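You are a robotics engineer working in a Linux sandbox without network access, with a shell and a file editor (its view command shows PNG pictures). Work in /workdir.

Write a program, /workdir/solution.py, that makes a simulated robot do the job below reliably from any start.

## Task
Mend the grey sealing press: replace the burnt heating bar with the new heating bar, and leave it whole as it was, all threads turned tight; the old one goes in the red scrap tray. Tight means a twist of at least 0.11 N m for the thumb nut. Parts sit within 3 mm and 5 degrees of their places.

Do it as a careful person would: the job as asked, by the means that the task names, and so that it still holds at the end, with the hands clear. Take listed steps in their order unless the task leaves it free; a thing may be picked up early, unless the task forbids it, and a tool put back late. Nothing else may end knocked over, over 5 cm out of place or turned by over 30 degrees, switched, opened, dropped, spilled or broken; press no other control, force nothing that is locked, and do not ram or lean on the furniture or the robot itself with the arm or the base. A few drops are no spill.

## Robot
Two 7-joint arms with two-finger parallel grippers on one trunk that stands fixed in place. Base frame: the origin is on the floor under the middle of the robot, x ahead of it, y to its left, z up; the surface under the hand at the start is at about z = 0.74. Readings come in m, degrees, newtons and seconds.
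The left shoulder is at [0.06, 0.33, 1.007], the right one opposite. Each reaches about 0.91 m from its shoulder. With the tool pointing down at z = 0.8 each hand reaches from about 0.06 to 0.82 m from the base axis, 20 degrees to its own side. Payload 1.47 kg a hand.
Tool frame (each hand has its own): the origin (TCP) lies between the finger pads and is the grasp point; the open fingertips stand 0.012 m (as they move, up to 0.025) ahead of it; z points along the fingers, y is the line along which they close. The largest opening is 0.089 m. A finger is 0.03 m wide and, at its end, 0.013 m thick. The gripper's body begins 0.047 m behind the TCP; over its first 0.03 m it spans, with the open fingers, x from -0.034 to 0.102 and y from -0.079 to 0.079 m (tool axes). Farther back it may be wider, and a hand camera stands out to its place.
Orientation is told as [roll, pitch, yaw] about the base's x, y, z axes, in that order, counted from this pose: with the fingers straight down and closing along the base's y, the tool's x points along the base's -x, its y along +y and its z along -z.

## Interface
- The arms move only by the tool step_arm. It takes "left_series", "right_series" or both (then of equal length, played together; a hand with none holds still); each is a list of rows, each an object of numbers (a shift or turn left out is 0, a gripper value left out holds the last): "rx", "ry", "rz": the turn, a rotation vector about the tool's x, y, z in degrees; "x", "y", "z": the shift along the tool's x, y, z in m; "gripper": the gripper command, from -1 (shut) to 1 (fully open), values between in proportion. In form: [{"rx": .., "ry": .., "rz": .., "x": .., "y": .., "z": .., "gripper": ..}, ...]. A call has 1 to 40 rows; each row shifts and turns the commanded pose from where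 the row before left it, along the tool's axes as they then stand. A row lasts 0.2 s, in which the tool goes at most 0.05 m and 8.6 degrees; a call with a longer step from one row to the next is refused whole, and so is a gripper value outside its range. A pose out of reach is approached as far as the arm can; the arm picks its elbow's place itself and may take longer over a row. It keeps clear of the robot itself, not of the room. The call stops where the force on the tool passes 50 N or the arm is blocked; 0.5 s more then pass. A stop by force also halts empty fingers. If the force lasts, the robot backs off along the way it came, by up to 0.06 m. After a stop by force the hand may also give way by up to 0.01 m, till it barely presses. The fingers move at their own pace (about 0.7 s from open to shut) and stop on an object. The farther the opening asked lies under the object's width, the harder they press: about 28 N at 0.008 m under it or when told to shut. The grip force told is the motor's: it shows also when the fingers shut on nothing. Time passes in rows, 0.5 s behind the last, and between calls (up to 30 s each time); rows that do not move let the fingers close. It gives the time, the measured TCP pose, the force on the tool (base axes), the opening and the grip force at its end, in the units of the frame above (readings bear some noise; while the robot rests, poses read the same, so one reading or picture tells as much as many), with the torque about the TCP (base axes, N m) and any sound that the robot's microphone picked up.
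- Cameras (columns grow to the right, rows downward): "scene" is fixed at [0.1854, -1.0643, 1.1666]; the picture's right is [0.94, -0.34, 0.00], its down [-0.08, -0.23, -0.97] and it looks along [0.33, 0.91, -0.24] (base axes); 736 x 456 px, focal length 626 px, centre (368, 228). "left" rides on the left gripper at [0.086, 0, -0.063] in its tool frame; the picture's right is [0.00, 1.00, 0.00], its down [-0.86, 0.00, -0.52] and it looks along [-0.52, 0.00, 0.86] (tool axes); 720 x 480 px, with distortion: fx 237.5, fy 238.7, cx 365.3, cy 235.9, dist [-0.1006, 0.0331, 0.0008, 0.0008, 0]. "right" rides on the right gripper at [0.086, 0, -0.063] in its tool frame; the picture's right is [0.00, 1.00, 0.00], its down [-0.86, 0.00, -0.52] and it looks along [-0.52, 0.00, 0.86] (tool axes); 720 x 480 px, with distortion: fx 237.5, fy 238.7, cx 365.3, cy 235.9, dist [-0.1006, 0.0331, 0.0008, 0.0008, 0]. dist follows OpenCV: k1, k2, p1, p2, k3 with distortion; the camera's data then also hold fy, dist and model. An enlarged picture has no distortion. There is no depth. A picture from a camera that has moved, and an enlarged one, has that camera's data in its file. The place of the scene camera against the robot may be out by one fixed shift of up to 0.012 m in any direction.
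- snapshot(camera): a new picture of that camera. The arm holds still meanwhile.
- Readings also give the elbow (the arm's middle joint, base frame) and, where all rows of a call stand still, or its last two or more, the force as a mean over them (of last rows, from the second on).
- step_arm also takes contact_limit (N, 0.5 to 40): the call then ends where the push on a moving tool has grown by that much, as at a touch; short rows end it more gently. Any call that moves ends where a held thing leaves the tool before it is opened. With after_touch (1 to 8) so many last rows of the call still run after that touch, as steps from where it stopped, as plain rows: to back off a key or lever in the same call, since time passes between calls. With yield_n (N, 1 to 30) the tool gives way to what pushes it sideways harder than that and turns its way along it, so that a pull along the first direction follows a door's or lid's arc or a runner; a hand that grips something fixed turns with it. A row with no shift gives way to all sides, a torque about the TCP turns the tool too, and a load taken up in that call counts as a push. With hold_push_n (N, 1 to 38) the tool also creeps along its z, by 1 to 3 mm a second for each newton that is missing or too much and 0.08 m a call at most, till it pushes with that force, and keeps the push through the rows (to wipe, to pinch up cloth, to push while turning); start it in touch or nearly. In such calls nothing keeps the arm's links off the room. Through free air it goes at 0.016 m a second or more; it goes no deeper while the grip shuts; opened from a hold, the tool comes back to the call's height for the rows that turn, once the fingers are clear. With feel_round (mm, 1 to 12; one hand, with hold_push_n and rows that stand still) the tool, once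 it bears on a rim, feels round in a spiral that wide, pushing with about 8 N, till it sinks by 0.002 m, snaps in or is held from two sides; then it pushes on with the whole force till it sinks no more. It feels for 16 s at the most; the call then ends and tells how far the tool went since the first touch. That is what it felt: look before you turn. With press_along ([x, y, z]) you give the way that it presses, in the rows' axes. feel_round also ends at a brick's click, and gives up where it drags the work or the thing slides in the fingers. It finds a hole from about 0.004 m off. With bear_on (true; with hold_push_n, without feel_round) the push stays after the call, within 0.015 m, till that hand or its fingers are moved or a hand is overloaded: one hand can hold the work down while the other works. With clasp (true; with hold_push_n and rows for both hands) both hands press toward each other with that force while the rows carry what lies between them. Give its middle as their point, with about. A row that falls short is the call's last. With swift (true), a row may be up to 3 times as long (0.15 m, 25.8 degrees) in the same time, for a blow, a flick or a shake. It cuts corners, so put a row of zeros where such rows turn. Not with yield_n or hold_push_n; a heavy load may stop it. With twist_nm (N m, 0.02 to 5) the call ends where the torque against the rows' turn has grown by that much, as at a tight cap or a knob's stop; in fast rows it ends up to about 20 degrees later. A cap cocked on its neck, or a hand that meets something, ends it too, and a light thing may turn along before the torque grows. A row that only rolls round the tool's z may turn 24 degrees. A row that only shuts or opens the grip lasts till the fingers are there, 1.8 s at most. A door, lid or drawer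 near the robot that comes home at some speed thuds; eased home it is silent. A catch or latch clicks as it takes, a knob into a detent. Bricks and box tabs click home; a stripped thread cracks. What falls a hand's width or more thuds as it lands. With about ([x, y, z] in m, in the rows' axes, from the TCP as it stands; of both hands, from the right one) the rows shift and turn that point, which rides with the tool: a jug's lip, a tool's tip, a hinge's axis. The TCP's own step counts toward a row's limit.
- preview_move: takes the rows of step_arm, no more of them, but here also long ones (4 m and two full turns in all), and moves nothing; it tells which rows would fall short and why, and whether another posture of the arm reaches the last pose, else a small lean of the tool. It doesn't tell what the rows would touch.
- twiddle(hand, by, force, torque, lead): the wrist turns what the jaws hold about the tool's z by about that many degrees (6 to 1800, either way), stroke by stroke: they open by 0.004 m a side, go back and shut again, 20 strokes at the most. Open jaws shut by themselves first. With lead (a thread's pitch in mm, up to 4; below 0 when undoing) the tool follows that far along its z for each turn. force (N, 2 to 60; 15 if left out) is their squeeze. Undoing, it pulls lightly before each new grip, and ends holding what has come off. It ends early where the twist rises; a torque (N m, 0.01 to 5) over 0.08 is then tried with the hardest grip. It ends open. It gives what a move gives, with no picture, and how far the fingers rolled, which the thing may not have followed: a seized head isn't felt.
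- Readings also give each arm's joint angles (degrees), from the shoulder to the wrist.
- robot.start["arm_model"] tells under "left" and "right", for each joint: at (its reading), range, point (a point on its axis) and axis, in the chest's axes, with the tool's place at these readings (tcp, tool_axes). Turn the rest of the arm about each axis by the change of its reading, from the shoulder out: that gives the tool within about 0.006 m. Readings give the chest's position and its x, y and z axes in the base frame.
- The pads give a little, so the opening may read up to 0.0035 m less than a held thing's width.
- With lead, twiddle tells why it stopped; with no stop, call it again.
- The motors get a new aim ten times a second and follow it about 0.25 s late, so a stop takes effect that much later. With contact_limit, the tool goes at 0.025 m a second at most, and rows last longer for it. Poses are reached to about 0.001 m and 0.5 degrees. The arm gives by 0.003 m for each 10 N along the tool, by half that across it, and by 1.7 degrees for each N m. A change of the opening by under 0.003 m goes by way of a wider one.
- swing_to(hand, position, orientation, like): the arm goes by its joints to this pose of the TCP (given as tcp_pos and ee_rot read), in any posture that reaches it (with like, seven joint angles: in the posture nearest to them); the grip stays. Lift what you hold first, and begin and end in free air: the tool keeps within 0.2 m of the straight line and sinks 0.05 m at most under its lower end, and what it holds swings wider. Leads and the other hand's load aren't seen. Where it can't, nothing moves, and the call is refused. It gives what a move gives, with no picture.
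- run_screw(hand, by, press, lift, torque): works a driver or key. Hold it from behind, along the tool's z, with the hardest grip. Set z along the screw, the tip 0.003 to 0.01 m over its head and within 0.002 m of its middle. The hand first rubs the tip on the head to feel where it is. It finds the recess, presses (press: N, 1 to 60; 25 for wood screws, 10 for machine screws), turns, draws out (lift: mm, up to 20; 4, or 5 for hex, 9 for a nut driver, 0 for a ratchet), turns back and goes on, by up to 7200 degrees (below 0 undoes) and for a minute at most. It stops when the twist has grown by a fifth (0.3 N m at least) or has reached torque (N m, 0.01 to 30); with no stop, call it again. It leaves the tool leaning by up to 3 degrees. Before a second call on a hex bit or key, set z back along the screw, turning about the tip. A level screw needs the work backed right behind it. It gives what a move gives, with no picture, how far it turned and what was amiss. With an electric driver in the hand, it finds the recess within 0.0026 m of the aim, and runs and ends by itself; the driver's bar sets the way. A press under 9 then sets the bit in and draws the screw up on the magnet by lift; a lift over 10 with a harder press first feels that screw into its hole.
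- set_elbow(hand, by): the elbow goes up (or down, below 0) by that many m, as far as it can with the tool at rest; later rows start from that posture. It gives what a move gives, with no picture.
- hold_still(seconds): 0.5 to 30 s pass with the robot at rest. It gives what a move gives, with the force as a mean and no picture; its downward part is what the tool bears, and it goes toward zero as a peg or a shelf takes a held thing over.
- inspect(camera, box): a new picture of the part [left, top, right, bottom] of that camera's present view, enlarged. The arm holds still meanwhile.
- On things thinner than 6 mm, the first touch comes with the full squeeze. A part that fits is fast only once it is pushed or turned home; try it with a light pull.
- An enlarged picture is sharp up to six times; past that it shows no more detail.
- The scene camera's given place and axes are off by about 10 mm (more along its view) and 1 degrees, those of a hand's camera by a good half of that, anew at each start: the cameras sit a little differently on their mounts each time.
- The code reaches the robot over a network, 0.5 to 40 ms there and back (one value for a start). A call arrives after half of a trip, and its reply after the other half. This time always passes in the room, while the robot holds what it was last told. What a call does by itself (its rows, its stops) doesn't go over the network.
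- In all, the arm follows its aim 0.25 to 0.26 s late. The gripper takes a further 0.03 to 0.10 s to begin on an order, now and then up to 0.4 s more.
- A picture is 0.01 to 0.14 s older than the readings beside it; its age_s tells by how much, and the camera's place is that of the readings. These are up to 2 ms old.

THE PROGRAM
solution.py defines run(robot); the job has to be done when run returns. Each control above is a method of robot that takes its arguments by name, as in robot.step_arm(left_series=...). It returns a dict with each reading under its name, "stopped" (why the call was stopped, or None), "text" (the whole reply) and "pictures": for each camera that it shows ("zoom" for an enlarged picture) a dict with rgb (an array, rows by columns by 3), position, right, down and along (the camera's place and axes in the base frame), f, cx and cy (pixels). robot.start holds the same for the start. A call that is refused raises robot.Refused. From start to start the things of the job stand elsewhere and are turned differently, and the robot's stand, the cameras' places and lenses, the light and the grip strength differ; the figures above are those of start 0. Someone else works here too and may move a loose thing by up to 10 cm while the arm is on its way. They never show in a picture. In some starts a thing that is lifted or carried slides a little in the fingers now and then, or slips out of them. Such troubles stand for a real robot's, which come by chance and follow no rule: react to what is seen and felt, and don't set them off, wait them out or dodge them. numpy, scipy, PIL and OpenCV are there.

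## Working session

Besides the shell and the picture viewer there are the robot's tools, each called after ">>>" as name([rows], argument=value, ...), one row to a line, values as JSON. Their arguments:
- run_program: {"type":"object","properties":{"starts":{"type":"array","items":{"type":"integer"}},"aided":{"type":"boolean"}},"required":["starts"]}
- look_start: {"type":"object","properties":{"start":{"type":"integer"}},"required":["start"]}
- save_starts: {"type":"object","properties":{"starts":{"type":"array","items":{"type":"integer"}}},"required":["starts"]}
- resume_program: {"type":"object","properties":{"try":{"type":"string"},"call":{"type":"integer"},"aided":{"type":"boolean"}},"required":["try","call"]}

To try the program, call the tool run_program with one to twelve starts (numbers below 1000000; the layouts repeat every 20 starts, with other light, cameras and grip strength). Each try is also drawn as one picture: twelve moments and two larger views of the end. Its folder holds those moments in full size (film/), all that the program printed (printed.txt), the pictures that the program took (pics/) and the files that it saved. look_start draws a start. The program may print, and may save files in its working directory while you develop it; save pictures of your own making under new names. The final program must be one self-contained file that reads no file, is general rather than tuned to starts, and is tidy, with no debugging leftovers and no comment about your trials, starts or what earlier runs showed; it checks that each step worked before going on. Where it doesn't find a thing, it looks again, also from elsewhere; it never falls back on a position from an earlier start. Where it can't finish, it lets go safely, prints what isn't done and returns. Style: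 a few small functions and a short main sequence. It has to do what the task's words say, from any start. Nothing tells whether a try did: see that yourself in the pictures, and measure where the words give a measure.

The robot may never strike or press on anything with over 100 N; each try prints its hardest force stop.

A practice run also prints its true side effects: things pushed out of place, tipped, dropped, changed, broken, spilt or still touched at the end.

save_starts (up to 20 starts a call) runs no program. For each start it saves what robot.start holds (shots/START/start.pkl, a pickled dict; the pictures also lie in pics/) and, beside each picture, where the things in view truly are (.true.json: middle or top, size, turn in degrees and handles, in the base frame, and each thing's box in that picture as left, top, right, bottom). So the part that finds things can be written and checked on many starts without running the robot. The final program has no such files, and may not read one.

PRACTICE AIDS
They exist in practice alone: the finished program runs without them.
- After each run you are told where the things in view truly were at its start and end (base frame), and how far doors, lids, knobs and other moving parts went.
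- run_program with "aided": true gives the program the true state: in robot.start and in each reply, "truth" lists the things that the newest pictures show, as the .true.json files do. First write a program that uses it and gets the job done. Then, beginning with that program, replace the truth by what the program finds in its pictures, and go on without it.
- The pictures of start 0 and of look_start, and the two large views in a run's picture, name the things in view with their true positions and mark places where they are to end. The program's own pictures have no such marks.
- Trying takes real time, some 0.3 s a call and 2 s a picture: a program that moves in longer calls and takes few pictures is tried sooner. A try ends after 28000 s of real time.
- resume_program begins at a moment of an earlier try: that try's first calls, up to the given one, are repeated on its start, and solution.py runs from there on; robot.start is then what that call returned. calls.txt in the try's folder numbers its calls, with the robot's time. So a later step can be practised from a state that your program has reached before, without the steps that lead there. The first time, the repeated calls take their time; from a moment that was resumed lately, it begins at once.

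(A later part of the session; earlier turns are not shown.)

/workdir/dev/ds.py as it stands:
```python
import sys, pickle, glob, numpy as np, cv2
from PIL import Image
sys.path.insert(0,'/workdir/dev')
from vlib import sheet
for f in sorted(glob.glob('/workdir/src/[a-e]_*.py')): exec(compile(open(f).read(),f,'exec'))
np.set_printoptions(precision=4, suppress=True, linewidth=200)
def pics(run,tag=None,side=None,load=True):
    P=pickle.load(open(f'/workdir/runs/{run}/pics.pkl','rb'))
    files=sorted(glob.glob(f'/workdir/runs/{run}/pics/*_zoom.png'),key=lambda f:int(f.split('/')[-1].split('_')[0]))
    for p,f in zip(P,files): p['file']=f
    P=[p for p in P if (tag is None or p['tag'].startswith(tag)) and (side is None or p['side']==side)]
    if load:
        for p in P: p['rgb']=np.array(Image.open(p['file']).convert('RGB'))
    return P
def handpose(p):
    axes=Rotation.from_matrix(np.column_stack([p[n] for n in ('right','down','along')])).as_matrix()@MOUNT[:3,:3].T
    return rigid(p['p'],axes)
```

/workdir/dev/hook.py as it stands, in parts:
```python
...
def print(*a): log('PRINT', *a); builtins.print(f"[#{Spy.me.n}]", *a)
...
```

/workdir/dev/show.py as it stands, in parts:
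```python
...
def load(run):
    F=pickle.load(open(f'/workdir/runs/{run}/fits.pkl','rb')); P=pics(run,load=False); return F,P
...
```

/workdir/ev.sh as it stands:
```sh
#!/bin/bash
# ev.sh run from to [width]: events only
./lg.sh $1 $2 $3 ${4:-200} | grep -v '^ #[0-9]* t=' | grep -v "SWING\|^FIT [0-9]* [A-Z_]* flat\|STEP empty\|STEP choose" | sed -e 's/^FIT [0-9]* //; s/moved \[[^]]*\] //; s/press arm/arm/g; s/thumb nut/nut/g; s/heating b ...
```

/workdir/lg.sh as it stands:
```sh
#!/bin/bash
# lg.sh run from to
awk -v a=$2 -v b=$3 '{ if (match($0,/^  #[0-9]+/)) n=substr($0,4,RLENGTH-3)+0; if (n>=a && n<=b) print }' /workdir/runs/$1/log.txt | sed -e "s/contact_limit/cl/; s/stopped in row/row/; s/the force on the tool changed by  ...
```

```bash
cd /workdir; for r in runs/033_*; do echo $r; cat $r/printed.txt | cut -c1-160 | head -30; done; cat dev/lv.py | head -40
```

```text
runs/033_start252
[#150] INJECTED DROP after row 3
[#151] the thumb nut slipped out of the right hand; trying again
[#265] the thumb nut slipped out of the right hand; trying again
[#315] the right hand fell short: stopped in row 9 (right hand): the force on the tool changed by as much as was asked; the commanded pose now lies on the row's
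[#337] the right hand fell short: stopped in row 9 (right hand): the force on the tool changed by as much as was asked; the commanded pose now lies on the row's
[#359] the right hand fell short: stopped in row 11 (right hand): the force on the tool changed by as much as was asked; the commanded pose now lies on the row'
[#406] the right hand fell short: stopped in row 11 (right hand): the force on the tool changed by as much as was asked; the commanded pose now lies on the row'
[#428] the right hand fell short: stopped in row 9 (right hand): the force on the tool changed by as much as was asked; the commanded pose now lies on the row's
[#453] The press is not mended: the right hand fell short: stopped in row 10 (right hand): the force on the tool changed by as much as was asked; the commanded 
runs/033_start253
[#155] INJECTED DROP after row 2
[#156] the thumb nut slipped out of the right hand; trying again
[#246] the right hand fell short: out of reach; trying again
[#249] the right hand fell short: out of reach; trying again
[#252] the right hand fell short: out of reach; trying again
[#255] the right hand fell short: out of reach; trying again
[#258] the right hand fell short: out of reach; trying again
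[#261] the right hand fell short: out of reach; trying again
[#264] The press is not mended: the right hand fell short: out of reach.
[#267] the right hand fell short: out of reach; trying again
[#272] the right hand fell short: out of reach; trying again
[#277] the right hand fell short: out of reach; trying again
[#282] the right hand fell short: out of reach; trying again
[#287] the right hand fell short: out of reach; trying again
[#292] the right hand fell short: out of reach; trying again
[#297] the right hand fell short: out of reach; trying again
[#302] The hands are not clear: the right hand fell short: out of reach.
runs/033_start254
[#156] INJECTED DROP after row 1
[#157] the thumb nut slipped out of the right hand; trying again
[#235] the thumb nut slipped out of the right hand; trying again
[#447] INJECTED DROP after row 5
[#448] the burnt heating bar slipped out of the right hand; trying again
[#663] the new heating bar slipped out of the right hand; trying again
[#817] INJECTED DROP after row 3
[#818] the thumb nut slipped out of the right hand; trying again
[#1142] The press is mended, and the burnt bar is in the scrap tray.
runs/033_start255
[#155] the thumb nut slipped out of the right hand; trying again
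[#181] INJECTED DROP after row 6
[#182] the thumb nut slipped out of the right hand; trying again
[#283] the right hand fell short: stopped in row 10 (right hand): the force on the tool changed by as much as was asked; the commanded pose now lies on the row'
[#358] the right hand fell short: stopped in row 10 (right hand): the force on the tool changed by as much as was asked; the commanded pose now lies on the row'
[#433] the right hand fell short: stopped in row 10 (right hand): the force on the tool changed by as much as was asked; the commanded pose now lies on the row'
[#508] the right hand fell short: stopped in row 10 (right hand): the force on the tool changed by as much as was asked; the commanded pose now lies on the row'
[#618] the thumb nut slipped out of the right hand; trying again
[#645] The press is not mended: the thumb nut slipped out of the right hand.
runs/033_start256
[#255] INJECTED DROP after row 5
[#256] the thumb nut slipped out of the left hand; trying again
[#362] INJECTED DROP after row 9
[#363] the burnt heating bar slipped out of the right hand; trying again
[#886] the burnt heating bar is not to be found; trying again
[#1092] the burnt heating bar is not to be found; trying again
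[#1294] the burnt heating bar is not to be found; trying again
[#1506] the burnt heating bar is not to be found; trying again
[#1707] the burnt heating bar is not to be found; trying again
[#1908] the burnt heating bar is not to be found; trying again
[#2115] The press is not mended: the burnt heating bar is not to be found.
runs/033_start257
[#158] INJECTED DROP after row 6
[#159] the thumb nut slipped out of the right hand; trying again
[#261] the right hand fell short: stopped in row 10 (right hand): the force on the tool changed by as much as was asked; the commanded pose now lies on the row'
[#473] INJECTED DROP after row 12
[#474] the thumb nut slipped out of the left hand; trying again
[#571] INJECTED DROP after row 9
[#572] the burnt heating bar slipped out of the right hand; trying again
[#765] INJECTED DROP after row 8
[#766] the thumb nut slipped out of the right hand; trying again
[#958] INJECTED DROP after row 3
[#959] the thumb nut slipped out of the left hand; trying again
[#1175] The press is mended, and the burnt bar is in the scrap tray.
from ds import *
_cache={}
def views_of(run,ids):
    if run not in _cache:
        P=pics(run,load=False); F=pickle.load(open(f'/workdir/runs/{run}/fits.pkl','rb')); cal={}
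        for f in F:
            if f['name']!='FINGERS':
                for i,cam,tint,hid in f['views']: cal[P[i]['side']]=(np.linalg.inv(handpose(P[i]))@cam,tint)
        for f in F:
            if f['name']=='FINGERS':
                i,cam,tint,hid=f['views'][0]; cal[P[i]['side']]=(np.linalg.inv(f['frame'])@MOUNT,tint)
        _cache[run]=P,cal
    P,cal=_cache[run]; out=[]
    for i in ids:
        p=dict(P[i]); p['rgb']=np.array(Image.open(p['file']).convert('RGB')); mount,tint=cal[p['side']]
        h=Hand.__new__(Hand); h.pose=handpose(p); h.mount,h.tint,h.width=mount,tint,p['w']; h.picture=lambda box:p
        v=h.view(None); v.p=p; out.append(v)
    return out
def truth(v,name): return [t for t in v.p['truth'] or [] if t['name']==name and 'centre' in t]
def fmt(f): return f"{(f[:3, 3] * 1000).round(1)} {Rotation.from_matrix(f[:3, :3]).as_euler('xyz', degrees=True).round(1)}"
```

```bash
cd /workdir; ./ev.sh 033_start252 140 460 230 | grep -v "^HOME\|^SEARCH" | head -120
```

```text
STEP put #149 t=216.8 ['right', '[478. -106. 740.] [65.]']
PRINT INJECTED DROP after row 3
PRINT the nut slipped out of the right hand; trying again
STEP move #155 t=223.7 ['nut [529.9 -73.9 819.9] [-0. -0.1 -6.1]']
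NUT loose [528.4 -71. 819.9] [-0. -0.1 -6.1] agree [0.02] [([0.617, 0.162, 0.803], -107.0, 0), ([0.491, -0.07, 0.752], -72.0, 90)]
NUT loose [528.7 -70.6 820.1] [-0. -0.1 -6.1] agree [0.02] [([0.617, 0.162, 0.803], -107.0, 0), ([0.491, -0.07, 0.752], -72.0, 90)]
NUT loose [529. -70.9 820.] [-0. -0.1 -6.1] agree [0.03] [([0.617, 0.162, 0.803], -107.0, 0), ([0.491, -0.07, 0.752], -72.0, 90)]
NUT loose [494.3 -68.9 739.6] [0. -0.1 -10.] agree [0.58] [([0.617, 0.162, 0.803], -107.0, 0), ([0.491, -0.07, 0.752], -72.0, 90)]
NUT loose [494.3 -69. 739.3] [0. -0.1 -10.] agree [0.59] [([0.617, 0.162, 0.803], -107.0, 0), ([0.491, -0.07, 0.752], -72.0, 90)]
NUT loose [494.3 -68.9 739.5] [0. -0.1 -10.] agree [0.58] [([0.617, 0.162, 0.803], -107.0, 0), ([0.491, -0.07, 0.752], -72.0, 90)]
NUT loose [559.1 -30.9 792.8] [-0. -0.2 -10.] agree [0.38] [([0.617, 0.162, 0.803], -107.0, 0), ([0.491, -0.07, 0.752], -72.0, 90)]
NUT loose [559.1 -30.9 792.9] [0. -0.2 -10.] agree [0.38] [([0.617, 0.162, 0.803], -107.0, 0), ([0.491, -0.07, 0.752], -72.0, 90)]
NUT loose [559.1 -30.9 792.8] [-0. -0.2 -10.] agree [0.38] [([0.617, 0.162, 0.803], -107.0, 0), ([0.491, -0.07, 0.752], -72.0, 90)]
STEP peer #183 t=261.0 ['right', 'nut [529.9 -73.9 819.9] [-0. -0.1 -6.1]', '[490. -70. 740.] [-10.]']
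PEER [490.5 -68.7 744.] [-165.6] 90 [([0.617, 0.162, 0.803], -107.0, 0), ([0.491, -0.07, 0.752], -72.0, 90)]
NUT loose [494.1 -68.8 740.] [0.2 -0.1 -165.6] agree [0.55] [([0.617, 0.162, 0.803], -107.0, 0), ([0.491, -0.07, 0.752], -72.0, 90)]
NUT loose [494.1 -68.8 740.] [0.2 -0.1 -165.6] agree [0.55] [([0.617, 0.162, 0.803], -107.0, 0), ([0.491, -0.07, 0.752], -72.0, 90)]
NUT loose [494.1 -68.9 740.] [0.1 -0.1 -165.6] agree [0.55] [([0.617, 0.162, 0.803], -107.0, 0), ([0.491, -0.07, 0.752], -72.0, 90)]
STEP rake #198 t=273.8 ['nut lie 90 [490.5 -68.7 744.] [-165.6]']
STEP peer #208 t=297.9 ['right', 'nut lie 90 [461. -76. 744.] [-165.6]', '[461. -76. 744.] [-165.6]']
PEER [480.9 -74.3 741.] [-90.] 180 [([0.617, 0.162, 0.803], -107.0, 0), ([0.479, -0.076, 0.751], -41.0, 52)]
NUT loose [480.4 -74.7 742.8] [0. -0.1 -90.] agree [0.84] [([0.617, 0.162, 0.803], -107.0, 0), ([0.479, -0.076, 0.751], -41.0, 52)]
NUT loose [480.4 -74.7 742.7] [0.1 -0. -90.] agree [0.84] [([0.617, 0.162, 0.803], -107.0, 0), ([0.479, -0.076, 0.751], -41.0, 52)]
NUT loose [480.4 -74.7 742.8] [0.2 -0.1 -90.] agree [0.84] [([0.617, 0.162, 0.803], -107.0, 0), ([0.479, -0.076, 0.751], -41.0, 52)]
STEP pick #226 t=320.3 ['right', 'nut lie 180 [480.9 -74.3 741.] [-90.]', '[473.1 -76.4 771.1] [0. -20. 15.]']
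STEP lay_aside #233 t=336.3 ['right', 'nut lie 180 [480.9 -74.3 741.] [-90.]']
PARK [466. -94. 740.] [5.]
STEP put #233 t=336.3 ['right', '[466. -94. 740.] [5.]']
STEP peer #239 t=352.6 ['right', 'nut lie 180 [466. -94. 740.] [-115.]', '[466. -94. 740.] [-115.]']
PEER [462.5 -101.8 744.8] [176.3] 180 [([0.617, 0.162, 0.803], -107.0, 0), ([0.462, -0.102, 0.748], 110.0, 180)]
NUT loose [462.4 -102.2 736.2] [0.6 -0.2 176.3] agree [0.86] [([0.617, 0.162, 0.803], -107.0, 0), ([0.462, -0.102, 0.748], 110.0, 180)]
NUT loose [462.4 -102.2 736.2] [0.6 -0.2 176.3] agree [0.86] [([0.617, 0.162, 0.803], -107.0, 0), ([0.462, -0.102, 0.748], 110.0, 180)]
NUT loose [462.4 -102.2 736.2] [0.6 -0.2 176.3] agree [0.86] [([0.617, 0.162, 0.803], -107.0, 0), ([0.462, -0.102, 0.748], 110.0, 180)]
STEP pick #257 t=377.3 ['right', 'nut lie 180 [462.5 -101.8 744.8] [176.3]', '[455.3 -105.4 774.9] [-0. -20. 26.3]']
STEP lay_aside #264 t=394.1 ['right', 'nut lie 180 [462.5 -101.8 744.8] [176.3]']
PARK [466. -94. 740.] [5.]
STEP put #264 t=394.1 ['right', '[466. -94. 740.] [5.]']
PRINT the nut slipped out of the right hand; trying again
STEP move #269 t=405.4 ['nut lie 180 [458.6 -111. 791.7] [0.3 -39. -115.4]']
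STEP peer #269 t=405.4 ['right', 'nut lie 180 [458.6 -111. 791.7] [0.3 -39. -115.4]', '[458.6 -111. 791.7] [0.3 -39. -115.4]']
PEER [458.6 -111. 791.7] [0.3 -39. -115.4] None [([0.617, 0.162, 0.803], -107.0, 0), ([0.499, -0.053, 0.752], 165.0, 90)]
NUT loose [499.5 -49.9 741.] [0.1 0.1 -120.] agree [0.58] [([0.617, 0.162, 0.803], -107.0, 0), ([0.499, -0.053, 0.752], 165.0, 90)]
NUT loose [499.5 -49.9 740.9] [0.1 0.1 -120.] agree [0.58] [([0.617, 0.162, 0.803], -107.0, 0), ([0.499, -0.053, 0.752], 165.0, 90)]
NUT loose [499.5 -49.9 740.9] [0.1 0.1 -120.] agree [0.58] [([0.617, 0.162, 0.803], -107.0, 0), ([0.499, -0.053, 0.752], 165.0, 90)]
NUT loose [492.8 -73.8 794.7] [-120.] agree [0.0] [([0.617, 0.162, 0.803], -107.0, 0), ([0.499, -0.053, 0.752], 165.0, 90)]
NUT loose [488.1 -58.6 794.7] [-120.] agree [0.03] [([0.617, 0.162, 0.803], -107.0, 0), ([0.499, -0.053, 0.752], 165.0, 90)]
NUT loose [497. -54.3 795.3] [-120.] agree [0.15] [([0.617, 0.162, 0.803], -107.0, 0), ([0.499, -0.053, 0.752], 165.0, 90)]
STEP peer #297 t=435.8 ['right', 'nut lie 180 [458.6 -111. 791.7] [0.3 -39. -115.4]', '[498. -52. 740.] [-120.]']
PEER [500.2 -48.6 741.] [-107.7] 90 [([0.617, 0.162, 0.803], -107.0, 0), ([0.499, -0.053, 0.752], 165.0, 90)]
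NUT loose [499.4 -49.7 741.5] [0.1 -0.1 -107.7] agree [0.53] [([0.617, 0.162, 0.803], -107.0, 0), ([0.499, -0.053, 0.752], 165.0, 90)]
NUT loose [499.4 -49.7 741.5] [0.1 -0.1 -107.7] agree [0.53] [([0.617, 0.162, 0.803], -107.0, 0), ([0.499, -0.053, 0.752], 165.0, 90)]
NUT loose [499.4 -49.7 741.5] [0.1 -0.1 -107.7] agree [0.52] [([0.617, 0.162, 0.803], -107.0, 0), ([0.499, -0.053, 0.752], 165.0, 90)]
STEP rake #312 t=448.9 ['nut lie 90 [500.2 -48.6 741.] [-107.7]']
PRINT the right hand fell short: row 9 (right hand): force
STEP move #319 t=465.8 ['nut lie 90 [500.2 -48.6 741.] [-107.7]']
STEP peer #319 t=465.8 ['right', 'nut lie 90 [500.2 -48.6 741.] [-107.7]', '[500.2 -48.6 741.] [-107.7]']
PEER [498.1 -55.5 740.3] [-104.] 90 [([0.617, 0.162, 0.803], -107.0, 0), ([0.499, -0.053, 0.752], 165.0, 90)]
NUT loose [497.9 -54.6 741.] [-0.2 -0.1 -104.] agree [0.27] [([0.617, 0.162, 0.803], -107.0, 0), ([0.499, -0.053, 0.752], 165.0, 90)]
NUT loose [499.5 -49.6 741.5] [0.1 -0. -104.] agree [0.56] [([0.617, 0.162, 0.803], -107.0, 0), ([0.499, -0.053, 0.752], 165.0, 90)]
NUT loose [499.5 -49.7 741.6] [0.1 -0.1 -104.] agree [0.58] [([0.617, 0.162, 0.803], -107.0, 0), ([0.499, -0.053, 0.752], 165.0, 90)]
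STEP rake #334 t=478.7 ['nut lie 90 [498.1 -55.5 740.3] [-104.]']
PRINT the right hand fell short: row 9 (right hand): force
STEP move #341 t=501.3 ['nut lie 90 [498.1 -55.5 740.3] [-104.]']
STEP peer #341 t=501.3 ['right', 'nut lie 90 [498.1 -55.5 740.3] [-104.]', '[498.1 -55.5 740.3] [-104.]']
PEER [498. -55.7 741.3] [-107.7] 90 [([0.617, 0.162, 0.803], -107.0, 0), ([0.499, -0.053, 0.752], 165.0, 90)]
NUT loose [497.9 -54.8 742.1] [-0. 0.1 -107.7] agree [0.2] [([0.617, 0.162, 0.803], -107.0, 0), ([0.499, -0.053, 0.752], 165.0, 90)]
NUT loose [499.4 -49.5 742.] [0.3 0. -107.7] agree [0.53] [([0.617, 0.162, 0.803], -107.0, 0), ([0.499, -0.053, 0.752], 165.0, 90)]
NUT loose [499.4 -49.6 742.] [0.3 0. -107.7] agree [0.53] [([0.617, 0.162, 0.803], -107.0, 0), ([0.499, -0.053, 0.752], 165.0, 90)]
STEP pick #356 t=519.0 ['right', 'nut lie 90 [498. -55.7 741.3] [-107.7]', '[494. -56.6 772.5] [0. -10. 12.3]']
PRINT the right hand fell short: row 11 (right hand): force
STEP move #363 t=533.4 ['nut lie 90 [498. -55.7 741.3] [-107.7]']
STEP peer #363 t=533.4 ['right', 'nut lie 90 [498. -55.7 741.3] [-107.7]', '[498. -55.7 741.3] [-107.7]']
PEER [498.8 -53.4 741.4] [-104.6] 90 [([0.617, 0.162, 0.803], -107.0, 0), ([0.499, -0.053, 0.752], 165.0, 90)]
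NUT loose [498.8 -53.3 740.9] [-0.2 -0.1 -104.6] agree [0.28] [([0.617, 0.162, 0.803], -107.0, 0), ([0.499, -0.053, 0.752], 165.0, 90)]
NUT loose [499.8 -49.7 740.7] [-104.6] agree [0.59] [([0.617, 0.162, 0.803], -107.0, 0), ([0.499, -0.053, 0.752], 165.0, 90)]
NUT loose [499.8 -49.8 740.7] [-0.1 -0. -104.6] agree [0.58] [([0.617, 0.162, 0.803], -107.0, 0), ([0.499, -0.053, 0.752], 165.0, 90)]
STEP rake #378 t=547.3 ['nut lie 90 [498.8 -53.4 741.4] [-104.6]']
STEP peer #388 t=569.0 ['right', 'nut lie 90 [460.3 -23.2 741.4] [-104.6]', '[460.3 -23.2 741.4] [-104.6]']
PEER [499.5 -50.6 741.5] [3.] 90 [([0.617, 0.162, 0.803], -107.0, 0), ([0.499, -0.053, 0.752], 165.0, 90)]
NUT loose [499.4 -49.7 740.9] [-0.1 0. 3.] agree [0.56] [([0.617, 0.162, 0.803], -107.0, 0), ([0.499, -0.053, 0.752], 165.0, 90)]
NUT loose [499.4 -49.7 740.9] [-0.1 0.1 3.] agree [0.55] [([0.617, 0.162, 0.803], -107.0, 0), ([0.499, -0.053, 0.752], 165.0, 90)]
NUT loose [499.4 -49.7 740.9] [-0.1 0.1 3.] agree [0.56] [([0.617, 0.162, 0.803], -107.0, 0), ([0.499, -0.053, 0.752], 165.0, 90)]
STEP pick #403 t=580.6 ['right', 'nut lie 90 [499.5 -50.6 741.5] [3.]', '[495.5 -49.8 772.7] [0. -10. -12.]']
PRINT the right hand fell short: row 11 (right hand): force
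STEP move #410 t=594.9 ['nut lie 90 [499.5 -50.6 741.5] [3.]']
STEP peer #410 t=594.9 ['right', 'nut lie 90 [499.5 -50.6 741.5] [3.]', '[499.5 -50.6 741.5] [3.]']
PEER [498.4 -54.7 740.8] [-105.1] 90 [([0.617, 0.162, 0.803], -107.0, 0), ([0.499, -0.053, 0.752], 165.0, 90)]
NUT loose [497.9 -55. 741.8] [0. 0.1 -105.1] agree [0.23] [([0.617, 0.162, 0.803], -107.0, 0), ([0.499, -0.053, 0.752], 165.0, 90)]
NUT loose [499.5 -50. 741.7] [0.1 -0.1 -105.1] agree [0.58] [([0.617, 0.162, 0.803], -107.0, 0), ([0.499, -0.053, 0.752], 165.0, 90)]
NUT loose [499.5 -50. 741.7] [0.1 -0.1 -105.1] agree [0.59] [([0.617, 0.162, 0.803], -107.0, 0), ([0.499, -0.053, 0.752], 165.0, 90)]
STEP rake #425 t=608.0 ['nut lie 90 [498.4 -54.7 740.8] [-105.1]']
PRINT the right hand fell short: row 9 (right hand): force
STEP move #432 t=625.9 ['nut lie 90 [498.4 -54.7 740.8] [-105.1]']
STEP peer #432 t=625.9 ['right', 'nut lie 90 [498.4 -54.7 740.8] [-105.1]', '[498.4 -54.7 740.8] [-105.1]']
PEER [498.4 -54.6 741.2] [-107.] 90 [([0.617, 0.162, 0.803], -107.0, 0), ([0.499, -0.053, 0.752], 165.0, 90)]
NUT loose [498. -54.9 741.6] [0. 0.1 -107.] agree [0.19] [([0.617, 0.162, 0.803], -107.0, 0), ([0.499, -0.053, 0.752], 165.0, 90)]
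NUT loose [499.6 -49.6 742.1] [0.3 -0. -107.] agree [0.58] [([0.617, 0.162, 0.803], -107.0, 0), ([0.499, -0.053, 0.752], 165.0, 90)]
NUT loose [499.6 -49.6 742.1] [0.3 -0. -107.] agree [0.58] [([0.617, 0.162, 0.803], -107.0, 0), ([0.499, -0.053, 0.752], 165.0, 90)]
STEP pick #450 t=647.8 ['right', 'nut lie 90 [498.4 -54.6 741.2] [-107.]', '[502.4 -53.7 772.3] [0. -10. -167.]']
PRINT The press is not mended: the right hand fell short: row 10 (right hand): force
```

```bash
cd /workdir; ./lg.sh 033_start252 305 316 230 | grep "t="; ./lg.sh 033_start255 275 284 230 | grep "t=";  ./lg.sh 033_start257 253 262 230 | grep "t="; ls runs/033_start252; python - <<'E'
import pickle,glob
print(glob.glob('/workdir/runs/033_start252/*'))
E
```

```text
 #307 t=445.2 r 3 p=[0.4536 -0.1174 0.9009] r=[0. -0.1 -77.7] F=[0.2 0.1 -0.4] Tz=-0.02 w=0.0891 q=[-10.5 0.6 39.] 
 #310 t=447.9 r 2 p=[0.5108 -0.1043 0.901] r=[0. -0.1 -77.7] F=[0.2 -0.2 1.1] Tz=0.01 w=0.0891 q=[-8.6 13.1 37.3] 
STEP rake #312 t=448.9 ['thumb nut lie 90 [500.2 -48.6 741.] [0. 0. -107.7]']
 #313 t=455.5 r 6 p=[0.4975 -0.044 0.8977] r=[-0.1 -0.1 -47.8] F=[-0.4 -0.4 -0.2] Tz=0.0 w=0.0891 q=[-7.4 19.1 44.4] 
 #314 t=456.8 r 1 g p=[0.4982 -0.0438 0.8979] r=[-0.1 -0.1 -47.8] F=[0.7 -0.1 -0.4] Tz=0.02 w=0.0 q=[-7.2 19.2 44.4] 
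 #315 t=461.0 r 9 {'cl': 6} p=[0.4967 -0.0433 0.8162] r=[-0.1 -0.1 -47.7] F=[0. 0.7 1.] Tz=0.02 w=0.0 q=[-3.3 27.3 39.4] STOP row 9 (right hand): force
 #316 t=461.7 l 1 g p=[0.3607 0.4481 1.0601] r=[0.3 0.1 59.9] F=[-0.5 -0.4 0.2] Tz=-0.03 w=0.0888 q=[-20.9 -30.3 -0.3] 
 #275 t=397.7 r 4 p=[0.5192 -0.1517 0.8994] r=[0.5 0. -82.9] F=[0.3 0.3 0.3] Tz=-0.04 w=0.0887 q=[-4.5 9.3 26.8] 
 #278 t=399.7 r 2 p=[0.5786 -0.1448 0.8988] r=[0. 0.1 -83.3] F=[-0.8 0. -0.4] Tz=-0.02 w=0.0887 q=[-2.5 20.7 24.9] 
STEP pick #280 t=400.7 ['right', 'thumb nut lie 180 [571.1 -89. 748.7] [0. 0. -3.]', '[564.4 -84.6 778.7] [0. -20. -33.]']
 #281 t=403.9 r 12 p=[0.5641 -0.0837 0.9022] r=[0.1 -19.7 -32.7] F=[-0.1 -0.1 0.4] Tz=0.03 w=0.0887 q=[6.4 17.5 27.4] 
 #282 t=405.0 r 1 g p=[0.5641 -0.0836 0.9019] r=[0.1 -19.8 -33.] F=[-0.2 0.8 0.1] Tz=0.01 w=0.0364 q=[6.6 17.6 27.3] 
 #283 t=409.3 r 10 {'cl': 10} p=[0.5642 -0.0832 0.8201] r=[0.1 -19.9 -33.1] F=[0.6 0.4 0.8] Tz=0.01 w=0.0366 q=[9.4 25.9 23.2] STOP row 10 (right hand): force
 #284 t=410.0 l 1 g p=[0.3593 0.4508 1.0576] r=[0. 0.1 60.2] F=[-0.4 -0.4 0.1] Tz=0.01 w=0.0884 q=[-25.2 -30.5 2.4] 
 #253 t=360.0 r 4 p=[0.5372 -0.2517 0.8986] r=[0.3 0. -75.2] F=[-0.9 0.4 -0.5] Tz=0.02 w=0.0887 q=[-19.2 7.9 29.3] 
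 #256 t=362.0 r 2 p=[0.5966 -0.2348 0.9004] r=[0. 0.1 -75.3] F=[0.4 -0.1 0.1] Tz=0.01 w=0.0887 q=[-15.1 19.9 28.2] 
STEP pick #258 t=363.0 ['right', 'thumb nut lie 180 [580.2 -180.5 752.1] [0. 0. 174.9]', '[588.1 -179.1 782.1] [0. -20. -170.1]']
 #259 t=367.4 r 18 p=[0.5874 -0.1811 0.9047] r=[0. -19.6 -170.2] F=[0.6 0.2 -0.3] Tz=0.01 w=0.0887 q=[-4.7 38.4 28.9] 
 #260 t=368.6 r 1 g p=[0.5877 -0.1827 0.9047] r=[0. -19.7 -170.2] F=[-1.2 0.1 -0.4] Tz=0.01 w=0.0367 q=[-4.8 38.4 28.8] 
 #261 t=372.9 r 10 {'cl': 10} p=[0.586 -0.1782 0.8199] r=[0.4 -19.7 -170.4] F=[-0.5 0. 1.] Tz=-0.01 w=0.0367 q=[-3.8 43.1 26.6] STOP row 10 (right hand): force
 #262 t=373.7 l 1 g p=[0.3564 0.4481 1.0637] r=[0. 0. 60.] F=[0.4 -0.1 0.4] Tz=-0.04 w=0.0889 q=[-19.9 -31.3 -1.4] 
calls.txt
chart.pkl
film
film.png
fits.pkl
log.txt
pics
pics.pkl
printed.txt
solution.py
['/workdir/runs/033_start252/log.txt', '/workdir/runs/033_start252/film', '/workdir/runs/033_start252/calls.txt', '/workdir/runs/033_start252/solution.py', '/workdir/runs/033_start252/fits.pkl', '/workdir/runs/033_start252/chart.pkl', '/workdir/runs/033_start252/pics.pkl', '/workdir/runs/033_start252/printed.txt', '/workdir/runs/033_start252/pics', '/workdir/runs/033_start252/film.png']
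```

```bash
cd /workdir; ./ev.sh 033_start255 180 650 200 | grep -v "^HOME\|^SEARCH\|^NUT" | cut -c1-190 | head -70; python - <<'E'
import sys; sys.path.insert(0,'/workdir/dev')
import pickle, numpy as np
for r in ('033_start255','033_start257','033_start252'):
    c=pickle.load(open(f'/workdir/runs/{r}/chart.pkl','rb'))
    for f in c['frames'][:2]: print(r, f[:3,3].round(4), np.degrees(np.arctan2(f[1,0],f[0,0])).round(1))
E
```

```text
STEP put #180 t=276.8 ['right', '[598. -194. 740.] [130.]']
PRINT INJECTED DROP after row 6
PRINT the nut slipped out of the right hand; trying again
STEP move #186 t=284.7 ['nut [563.9 -136.7 805.3] [-0.1 0. -10.1]']
STEP peer #213 t=319.1 ['right', 'nut [563.9 -136.7 805.3] [-0.1 0. -10.1]', '[570. -90. 740.] [-10.]']
PEER [571.6 -89.7 748.] [177.3] 180 [([0.552, 0.164, 0.803], -98.0, 0), ([0.572, -0.09, 0.748], 31.0, 180)]
STEP rake #228 t=330.5 ['nut lie 180 [571.6 -89.7 748.] [177.3]']
STEP peer #237 t=356.1 ['right', 'nut lie 180 [569.5 -139.9 748.] [177.3]', '[569.5 -139.9 748.] [177.3]']
PEER [569.5 -139.9 748.] [177.3] None [([0.552, 0.164, 0.803], -98.0, 0), ([0.572, -0.09, 0.748], 31.0, 180)]
STEP peer #265 t=388.9 ['right', 'nut lie 180 [569.5 -139.9 748.] [177.3]', '[570. -90. 740.] [180.]']
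PEER [571.1 -89. 748.7] [-3.] 180 [([0.552, 0.164, 0.803], -98.0, 0), ([0.572, -0.09, 0.748], 31.0, 180)]
STEP pick #280 t=400.7 ['right', 'nut lie 180 [571.1 -89. 748.7] [-3.]', '[564.4 -84.6 778.7] [0. -20. -33.]']
PRINT the right hand fell short: row 10 (right hand): force
STEP move #287 t=413.3 ['nut lie 180 [571.1 -89. 748.7] [-3.]']
STEP peer #287 t=413.3 ['right', 'nut lie 180 [571.1 -89. 748.7] [-3.]', '[571.1 -89. 748.7] [-3.]']
PEER [571.3 -89.7 748.1] [177.5] 180 [([0.552, 0.164, 0.803], -98.0, 0), ([0.572, -0.09, 0.748], 31.0, 180)]
STEP rake #302 t=426.4 ['nut lie 180 [571.3 -89.7 748.1] [177.5]']
STEP peer #312 t=453.0 ['right', 'nut lie 180 [568.6 -139.8 748.1] [177.5]', '[568.6 -139.8 748.1] [177.5]']
PEER [568.6 -139.8 748.1] [177.5] None [([0.552, 0.164, 0.803], -98.0, 0), ([0.572, -0.09, 0.748], 31.0, 180)]
STEP peer #340 t=486.0 ['right', 'nut lie 180 [568.6 -139.8 748.1] [177.5]', '[570. -90. 740.] [180.]']
PEER [570.9 -89.4 747.7] [173.7] 180 [([0.552, 0.164, 0.803], -98.0, 0), ([0.572, -0.09, 0.748], 31.0, 180)]
STEP pick #355 t=498.0 ['right', 'nut lie 180 [570.9 -89.4 747.7] [173.7]', '[570.9 -89.4 779.2] [-36.3]']
PRINT the right hand fell short: row 10 (right hand): force
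STEP move #362 t=511.6 ['nut lie 180 [570.9 -89.4 747.7] [173.7]']
STEP peer #362 t=511.6 ['right', 'nut lie 180 [570.9 -89.4 747.7] [173.7]', '[570.9 -89.4 747.7] [173.7]']
PEER [571.2 -89.5 749.4] [1.7] 180 [([0.552, 0.164, 0.803], -98.0, 0), ([0.572, -0.09, 0.748], 31.0, 180)]
STEP rake #377 t=525.4 ['nut lie 180 [571.2 -89.5 749.4] [1.7]']
STEP peer #387 t=549.3 ['right', 'nut lie 180 [572.6 -140.3 749.4] [1.7]', '[572.6 -140.3 749.4] [1.7]']
PEER [572.6 -140.3 749.4] [1.7] None [([0.552, 0.164, 0.803], -98.0, 0), ([0.572, -0.09, 0.748], 31.0, 180)]
STEP peer #415 t=580.3 ['right', 'nut lie 180 [572.6 -140.3 749.4] [1.7]', '[570. -90. 740.] [0.]']
PEER [571.1 -89.6 748.2] [176.5] 180 [([0.552, 0.164, 0.803], -98.0, 0), ([0.572, -0.09, 0.748], 31.0, 180)]
STEP pick #430 t=592.5 ['right', 'nut lie 180 [571.1 -89.6 748.2] [176.5]', '[576.4 -95.6 778.2] [0. -20. 131.5]']
PRINT the right hand fell short: row 10 (right hand): force
STEP move #437 t=608.4 ['nut lie 180 [571.1 -89.6 748.2] [176.5]']
STEP peer #437 t=608.4 ['right', 'nut lie 180 [571.1 -89.6 748.2] [176.5]', '[571.1 -89.6 748.2] [176.5]']
PEER [570.4 -90.2 746.5] [-177.1] 180 [([0.552, 0.164, 0.803], -98.0, 0), ([0.572, -0.09, 0.748], 31.0, 180)]
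STEP rake #452 t=625.1 ['nut lie 180 [570.4 -90.2 746.5] [-177.1]']
STEP peer #462 t=651.4 ['right', 'nut lie 180 [573.5 -139.6 746.5] [-177.1]', '[573.5 -139.6 746.5] [-177.1]']
PEER [573.5 -139.6 746.5] [-177.1] None [([0.552, 0.164, 0.803], -98.0, 0), ([0.572, -0.09, 0.748], 31.0, 180)]
STEP peer #490 t=684.3 ['right', 'nut lie 180 [573.5 -139.6 746.5] [-177.1]', '[570. -90. 740.] [180.]']
PEER [570.9 -89.5 748.5] [-8.3] 180 [([0.552, 0.164, 0.803], -98.0, 0), ([0.572, -0.09, 0.748], 31.0, 180)]
STEP pick #505 t=696.2 ['right', 'nut lie 180 [570.9 -89.5 748.5] [-8.3]', '[566.8 -88.9 779.6] [0. -10. -8.3]']
PRINT the right hand fell short: row 10 (right hand): force
STEP move #512 t=710.2 ['nut lie 180 [570.9 -89.5 748.5] [-8.3]']
STEP peer #512 t=710.2 ['right', 'nut lie 180 [570.9 -89.5 748.5] [-8.3]', '[570.9 -89.5 748.5] [-8.3]']
PEER [571.2 -89.5 747.5] [-14.] 180 [([0.552, 0.165, 0.803], -99.0, 0), ([0.572, -0.09, 0.748], 31.0, 180)]
STEP rake #527 t=725.0 ['nut lie 180 [571.2 -89.5 747.5] [-14.]']
STEP peer #536 t=758.2 ['right', 'nut lie 180 [578.8 -139.8 747.5] [-14.]', '[578.8 -139.8 747.5] [-14.]']
PEER [578.8 -139.8 747.5] [-14.] None [([0.552, 0.165, 0.803], -99.0, 0), ([0.572, -0.09, 0.748], 31.0, 180)]
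STEP peer #564 t=792.1 ['right', 'nut lie 180 [578.8 -139.8 747.5] [-14.]', '[570. -90. 740.] [-10.]']
PEER [571.1 -89.8 745.3] [-22.8] 180 [([0.552, 0.165, 0.803], -99.0, 0), ([0.572, -0.09, 0.748], 31.0, 180)]
STEP pick #579 t=804.0 ['right', 'nut lie 180 [571.1 -89.8 745.3] [-22.8]', '[571.1 -89.8 776.8] [-7.8]']
STEP lay_aside #586 t=819.3 ['right', 'nut lie 180 [571.1 -89.8 745.3] [-22.8]']
PARK [598. -194. 740.] [-50.]
STEP put #586 t=819.3 ['right', '[598. -194. 740.] [-50.]']
STEP peer #592 t=836.8 ['right', 'nut lie 180 [598. -194. 740.] [-160.]', '[598. -194. 740.] [-160.]']
PEER [594.8 -184.8 745.1] [-173.8] 90 [([0.552, 0.165, 0.803], -99.0, 0), ([0.595, -0.185, 0.752], -82.0, 90)]
STEP pick #609 t=859.1 ['right', 'nut lie 90 [594.8 -184.8 745.1] [-173.8]', '[594.8 -184.8 776.6] [-173.8]']
PRINT the nut slipped out of the right hand; trying again
STEP move #622 t=880.4 ['nut lie 90 [591.1 -185.6 747.4] [-0.1 0.1 -173.7]']
STEP peer #622 t=880.4 ['right', 'nut lie 90 [591.1 -185.6 747.4] [-0.1 0.1 -173.7]', '[591.1 -185.6 747.4] [-0.1 0.1 -173.7]']
PEER [599.6 -204.2 745.8] [-175.4] 90 [([0.552, 0.165, 0.803], -99.0, 0), ([0.598, -0.205, 0.752], 96.0, 90)]
STEP pick #637 t=894.4 ['right', 'nut lie 90 [599.6 -204.2 745.8] [-175.4]', '[599.6 -204.2 777.3] [-175.4]']
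PRINT The press is not mended: the nut slipped out of the right hand.
033_start255 [0.5364 0.0502 0.792 ] 81.8
033_start255 [ 0.3853 -0.0845  0.74  ] 92.6
033_start257 [ 0.6246 -0.056   0.792 ] 92.9
033_start257 [ 0.4961 -0.0974  0.74  ] 90.6
033_start252 [0.5843 0.0516 0.792 ] 73.4
033_start252 [ 0.5799 -0.2117  0.74  ] 172.3
```

```bash
cd /workdir; ./ev.sh 033_start256 355 900 200 | grep -v "^HOME\|^SEARCH\|^NUT\|^OLD_BAR" | cut -c1-190 | head -60; cat dev/ds.py | head -30
```

```text
STEP put #361 t=501.2 ['right', '[380.8 -154.6 744.] [89.9]']
PRINT INJECTED DROP after row 9
PRINT the burnt bar slipped out of the right hand; trying again
STEP move #367 t=510.0 ['burnt bar [446.1 -135.6 787.1] [-0.2 0.4 96.1]']
STEP peer #381 t=522.9 ['right', 'burnt bar [446.1 -135.6 787.1] [-0.2 0.4 96.1]', '[350. -180. 752.] [90.]']
PEER [350. -180. 752.] [90.] None [([0.437, -0.135, 0.744], -89.0, 180)]
STEP peer #391 t=537.8 ['right', 'burnt bar [446.1 -135.6 787.1] [-0.2 0.4 96.1]', '[432. -146. 770.] [90.]']
PEER [431.6 -131.8 749.9] [0. -0.4 -90.] 90 [([0.437, -0.135, 0.744], -89.0, 180)]
TRAY loose [380.7 -154.8 740.4] [-0. -0.1 90.] agree [0.97, 1.0] [([0.381, -0.155, 0.751], -90.0, 0)]
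TRAY loose [380.7 -154.8 740.4] [-0.1 -0.2 90.] agree [0.97, 1.0] [([0.381, -0.155, 0.751], -90.0, 0)]
TRAY loose [380.7 -154.8 740.4] [-0. -0.1 90.] agree [0.97, 1.0] [([0.381, -0.155, 0.751], -90.0, 0)]
STEP peer #419 t=569.6 ['right', 'burnt bar lie 90 [431.6 -131.8 749.9] [0. -0.4 -90.]', '[431.6 -131.8 749.9] [0. -0.4 -90.]']
PEER [431.6 -131.8 749.9] [0. -0.4 -90.] None [([0.437, -0.135, 0.744], -89.0, 180)]
STEP peer #436 t=592.8 ['right', 'burnt bar lie 90 [431.6 -131.8 749.9] [0. -0.4 -90.]', '[350. -180. 752.] [-90.]']
PEER [350. -180. 752.] [-90.] None [([0.437, -0.135, 0.744], -89.0, 180)]
STEP peer #446 t=606.8 ['right', 'burnt bar lie 90 [431.6 -131.8 749.9] [0. -0.4 -90.]', '[350. -130. 752.] [-90.]']
PEER [350. -130. 752.] [-90.] None [([0.437, -0.135, 0.744], -89.0, 180)]
STEP peer #462 t=638.1 ['right', 'burnt bar lie 90 [431.6 -131.8 749.9] [0. -0.4 -90.]', '[348. -128. 752.] [-90.]']
PEER [348. -128. 752.] [-90.] None [([0.437, -0.135, 0.744], -89.0, 180)]
STEP peer #474 t=666.5 ['right', 'burnt bar lie 90 [431.6 -131.8 749.9] [0. -0.4 -90.]', '[348. -182. 752.] [-90.]']
PEER [348. -182. 752.] [-90.] None [([0.437, -0.135, 0.744], -89.0, 180)]
STEP peer #490 t=692.5 ['right', 'burnt bar lie 90 [431.6 -131.8 749.9] [0. -0.4 -90.]', '[302. -86. 770.] [-90.]']
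PEER [302. -86. 770.] [-90.] None [([0.437, -0.135, 0.744], -89.0, 180)]
STEP peer #502 t=711.8 ['right', 'burnt bar lie 90 [431.6 -131.8 749.9] [0. -0.4 -90.]', '[302. -62. 770.] [-90.]']
PEER [302. -62. 770.] [-90.] None [([0.437, -0.135, 0.744], -89.0, 180)]
STEP peer #527 t=748.2 ['right', 'burnt bar lie 90 [431.6 -131.8 749.9] [0. -0.4 -90.]', '[432. -140. 752.] [-90.]']
PEER [431.6 -131.2 750.6] [0. 0.2 89.9] 90 [([0.437, -0.135, 0.744], -89.0, 180)]
STEP rake #547 t=777.7 ['burnt bar lie 90 [431.6 -131.2 750.6] [0. 0.2 89.9]']
STEP peer #558 t=802.5 ['right', 'burnt bar lie 90 [453.6 -151.7 750.6] [0. 0.2 89.9]', '[453.6 -151.7 750.6] [0. 0.2 89.9]']
PEER [450.6 -134.5 749.5] [-0. 3.7 89.8] 90 [([0.449, -0.137, 0.744], -91.0, 180)]
TRAY loose [380.6 -154.2 740.] [89.2] agree [0.0, 0.0] [([0.399, -0.17, 0.751], -91.0, 0)]
TRAY loose [381.7 -169.2 740.5] [-0.2 -0.2 88.8] agree [0.0, 0.84] [([0.399, -0.17, 0.751], -91.0, 0)]
TRAY loose [398.3 -177.6 737.5] [0.2 -2.2 88.4] agree [0.58, 0.5] [([0.399, -0.17, 0.751], -91.0, 0)]
TRAY loose [399. -169.5 740.6] [-0.1 -0.1 88.6] agree [0.91, 1.0] [([0.399, -0.17, 0.751], -91.0, 0)]
TRAY loose [399. -169.5 740.6] [-0.1 -0.1 88.6] agree [0.91, 1.0] [([0.399, -0.17, 0.751], -91.0, 0)]
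TRAY loose [399. -169.5 740.6] [-0.1 -0.1 88.6] agree [0.91, 1.0] [([0.399, -0.17, 0.751], -91.0, 0)]
STEP peer #598 t=838.4 ['right', 'burnt bar lie 90 [450.6 -134.5 749.5] [-0. 3.7 89.8]', '[450.6 -134.5 749.5] [-0. 3.7 89.8]']
PEER [450.9 -133.7 749.8] [0. 2.7 89.3] 90 [([0.449, -0.137, 0.744], -91.0, 180)]
STEP rake #615 t=851.0 ['burnt bar lie 90 [450.9 -133.7 749.8] [0. 2.7 89.3]']
STEP peer #625 t=872.5 ['right', 'burnt bar lie 90 [472. -154.5 749.8] [0. 2.7 89.3]', '[472. -154.5 749.8] [0. 2.7 89.3]']
PEER [468.5 -138.8 747.1] [0. 1.3 87.1] 90 [([0.468, -0.142, 0.744], -93.0, 180)]
TRAY loose [398.5 -169.7 739.9] [86.7] agree [0.0, 0.0] [([0.416, -0.185, 0.751], -93.0, 0)]
TRAY loose [397.8 -183.8 740.4] [-0.3 -0.2 87.1] agree [0.0, 0.84] [([0.416, -0.185, 0.751], -93.0, 0)]
TRAY loose [415.6 -184.7 740.2] [0.3 -0. 86.9] agree [0.84, 1.0] [([0.416, -0.185, 0.751], -93.0, 0)]
STEP peer #652 t=903.8 ['right', 'burnt bar lie 90 [468.5 -138.8 747.1] [0. 1.3 87.1]', '[468.5 -138.8 747.1] [0. 1.3 87.1]']
PEER [468.7 -138.2 747.4] [0. -1.4 -93.] 90 [([0.468, -0.142, 0.744], -93.0, 180)]
STEP rake #672 t=927.2 ['burnt bar lie 90 [468.7 -138.2 747.4] [0. -1.4 -93.]']
STEP peer #682 t=949.4 ['right', 'burnt bar lie 90 [420.7 -136.2 747.4] [0. -1.4 -93.]', '[420.7 -136.2 747.4] [0. -1.4 -93.]']
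PEER [420.7 -136.2 747.4] [0. -1.4 -93.] None [([0.468, -0.142, 0.744], -93.0, 180)]
STEP peer #709 t=982.6 ['right', 'burnt bar lie 90 [420.7 -136.2 747.4] [0. -1.4 -93.]', '[352. -166. 752.] [-84.]']
PEER [352. -166. 752.] [-84.] None [([0.468, -0.142, 0.744], -93.0, 180)]
STEP peer #718 t=992.9 ['right', 'burnt bar lie 90 [420.7 -136.2 747.4] [0. -1.4 -93.]', '[360. -248. 752.] [-84.]']
PEER [360. -248. 752.] [-84.] None [([0.468, -0.142, 0.744], -93.0, 180)]
STEP peer #727 t=1001.0 ['right', 'burnt bar lie 90 [420.7 -136.2 747.4] [0. -1.4 -93.]', '[436. -284. 740.] [-123.]']
PEER [436. -284. 740.] [-123.] None [([0.468, -0.142, 0.744], -93.0, 180)]
STEP peer #752 t=1047.9 ['right', 'burnt bar lie 90 [420.7 -136.2 747.4] [0. -1.4 -93.]', '[244. -134. 752.] [-90.]']
PEER [244. -134. 752.] [-90.] None [([0.468, -0.142, 0.744], -93.0, 180)]
STEP peer #761 t=1058.9 ['right', 'burnt bar lie 90 [420.7 -136.2 747.4] [0. -1.4 -93.]', '[352. -164. 752.] [-84.]']
PEER [352. -164. 752.] [-84.] None [([0.468, -0.142, 0.744], -93.0, 180)]
STEP peer #770 t=1066.5 ['right', 'burnt bar lie 90 [420.7 -136.2 747.4] [0. -1.4 -93.]', '[436. -282. 740.] [-117.]']
import sys, pickle, glob, numpy as np, cv2
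from PIL import Image
sys.path.insert(0,'/workdir/dev')
from vlib import sheet
for f in sorted(glob.glob('/workdir/src/[a-e]_*.py')): exec(compile(open(f).read(),f,'exec'))
np.set_printoptions(precision=4, suppress=True, linewidth=200)
def pics(run,tag=None,side=None,load=True):
    P=pickle.load(open(f'/workdir/runs/{run}/pics.pkl','rb'))
    files=sorted(glob.glob(f'/workdir/runs/{run}/pics/*_zoom.png'),key=lambda f:int(f.split('/')[-1].split('_')[0]))
    for p,f in zip(P,files): p['file']=f
    P=[p for p in P if (tag is None or p['tag'].startswith(tag)) and (side is None or p['side']==side)]
    if load:
        for p in P: p['rgb']=np.array(Image.open(p['file']).convert('RGB'))
    return P
def handpose(p):
    axes=Rotation.from_matrix(np.column_stack([p[n] for n in ('right','down','along')])).as_matrix()@MOUNT[:3,:3].T
    return rigid(p['p'],axes)
```

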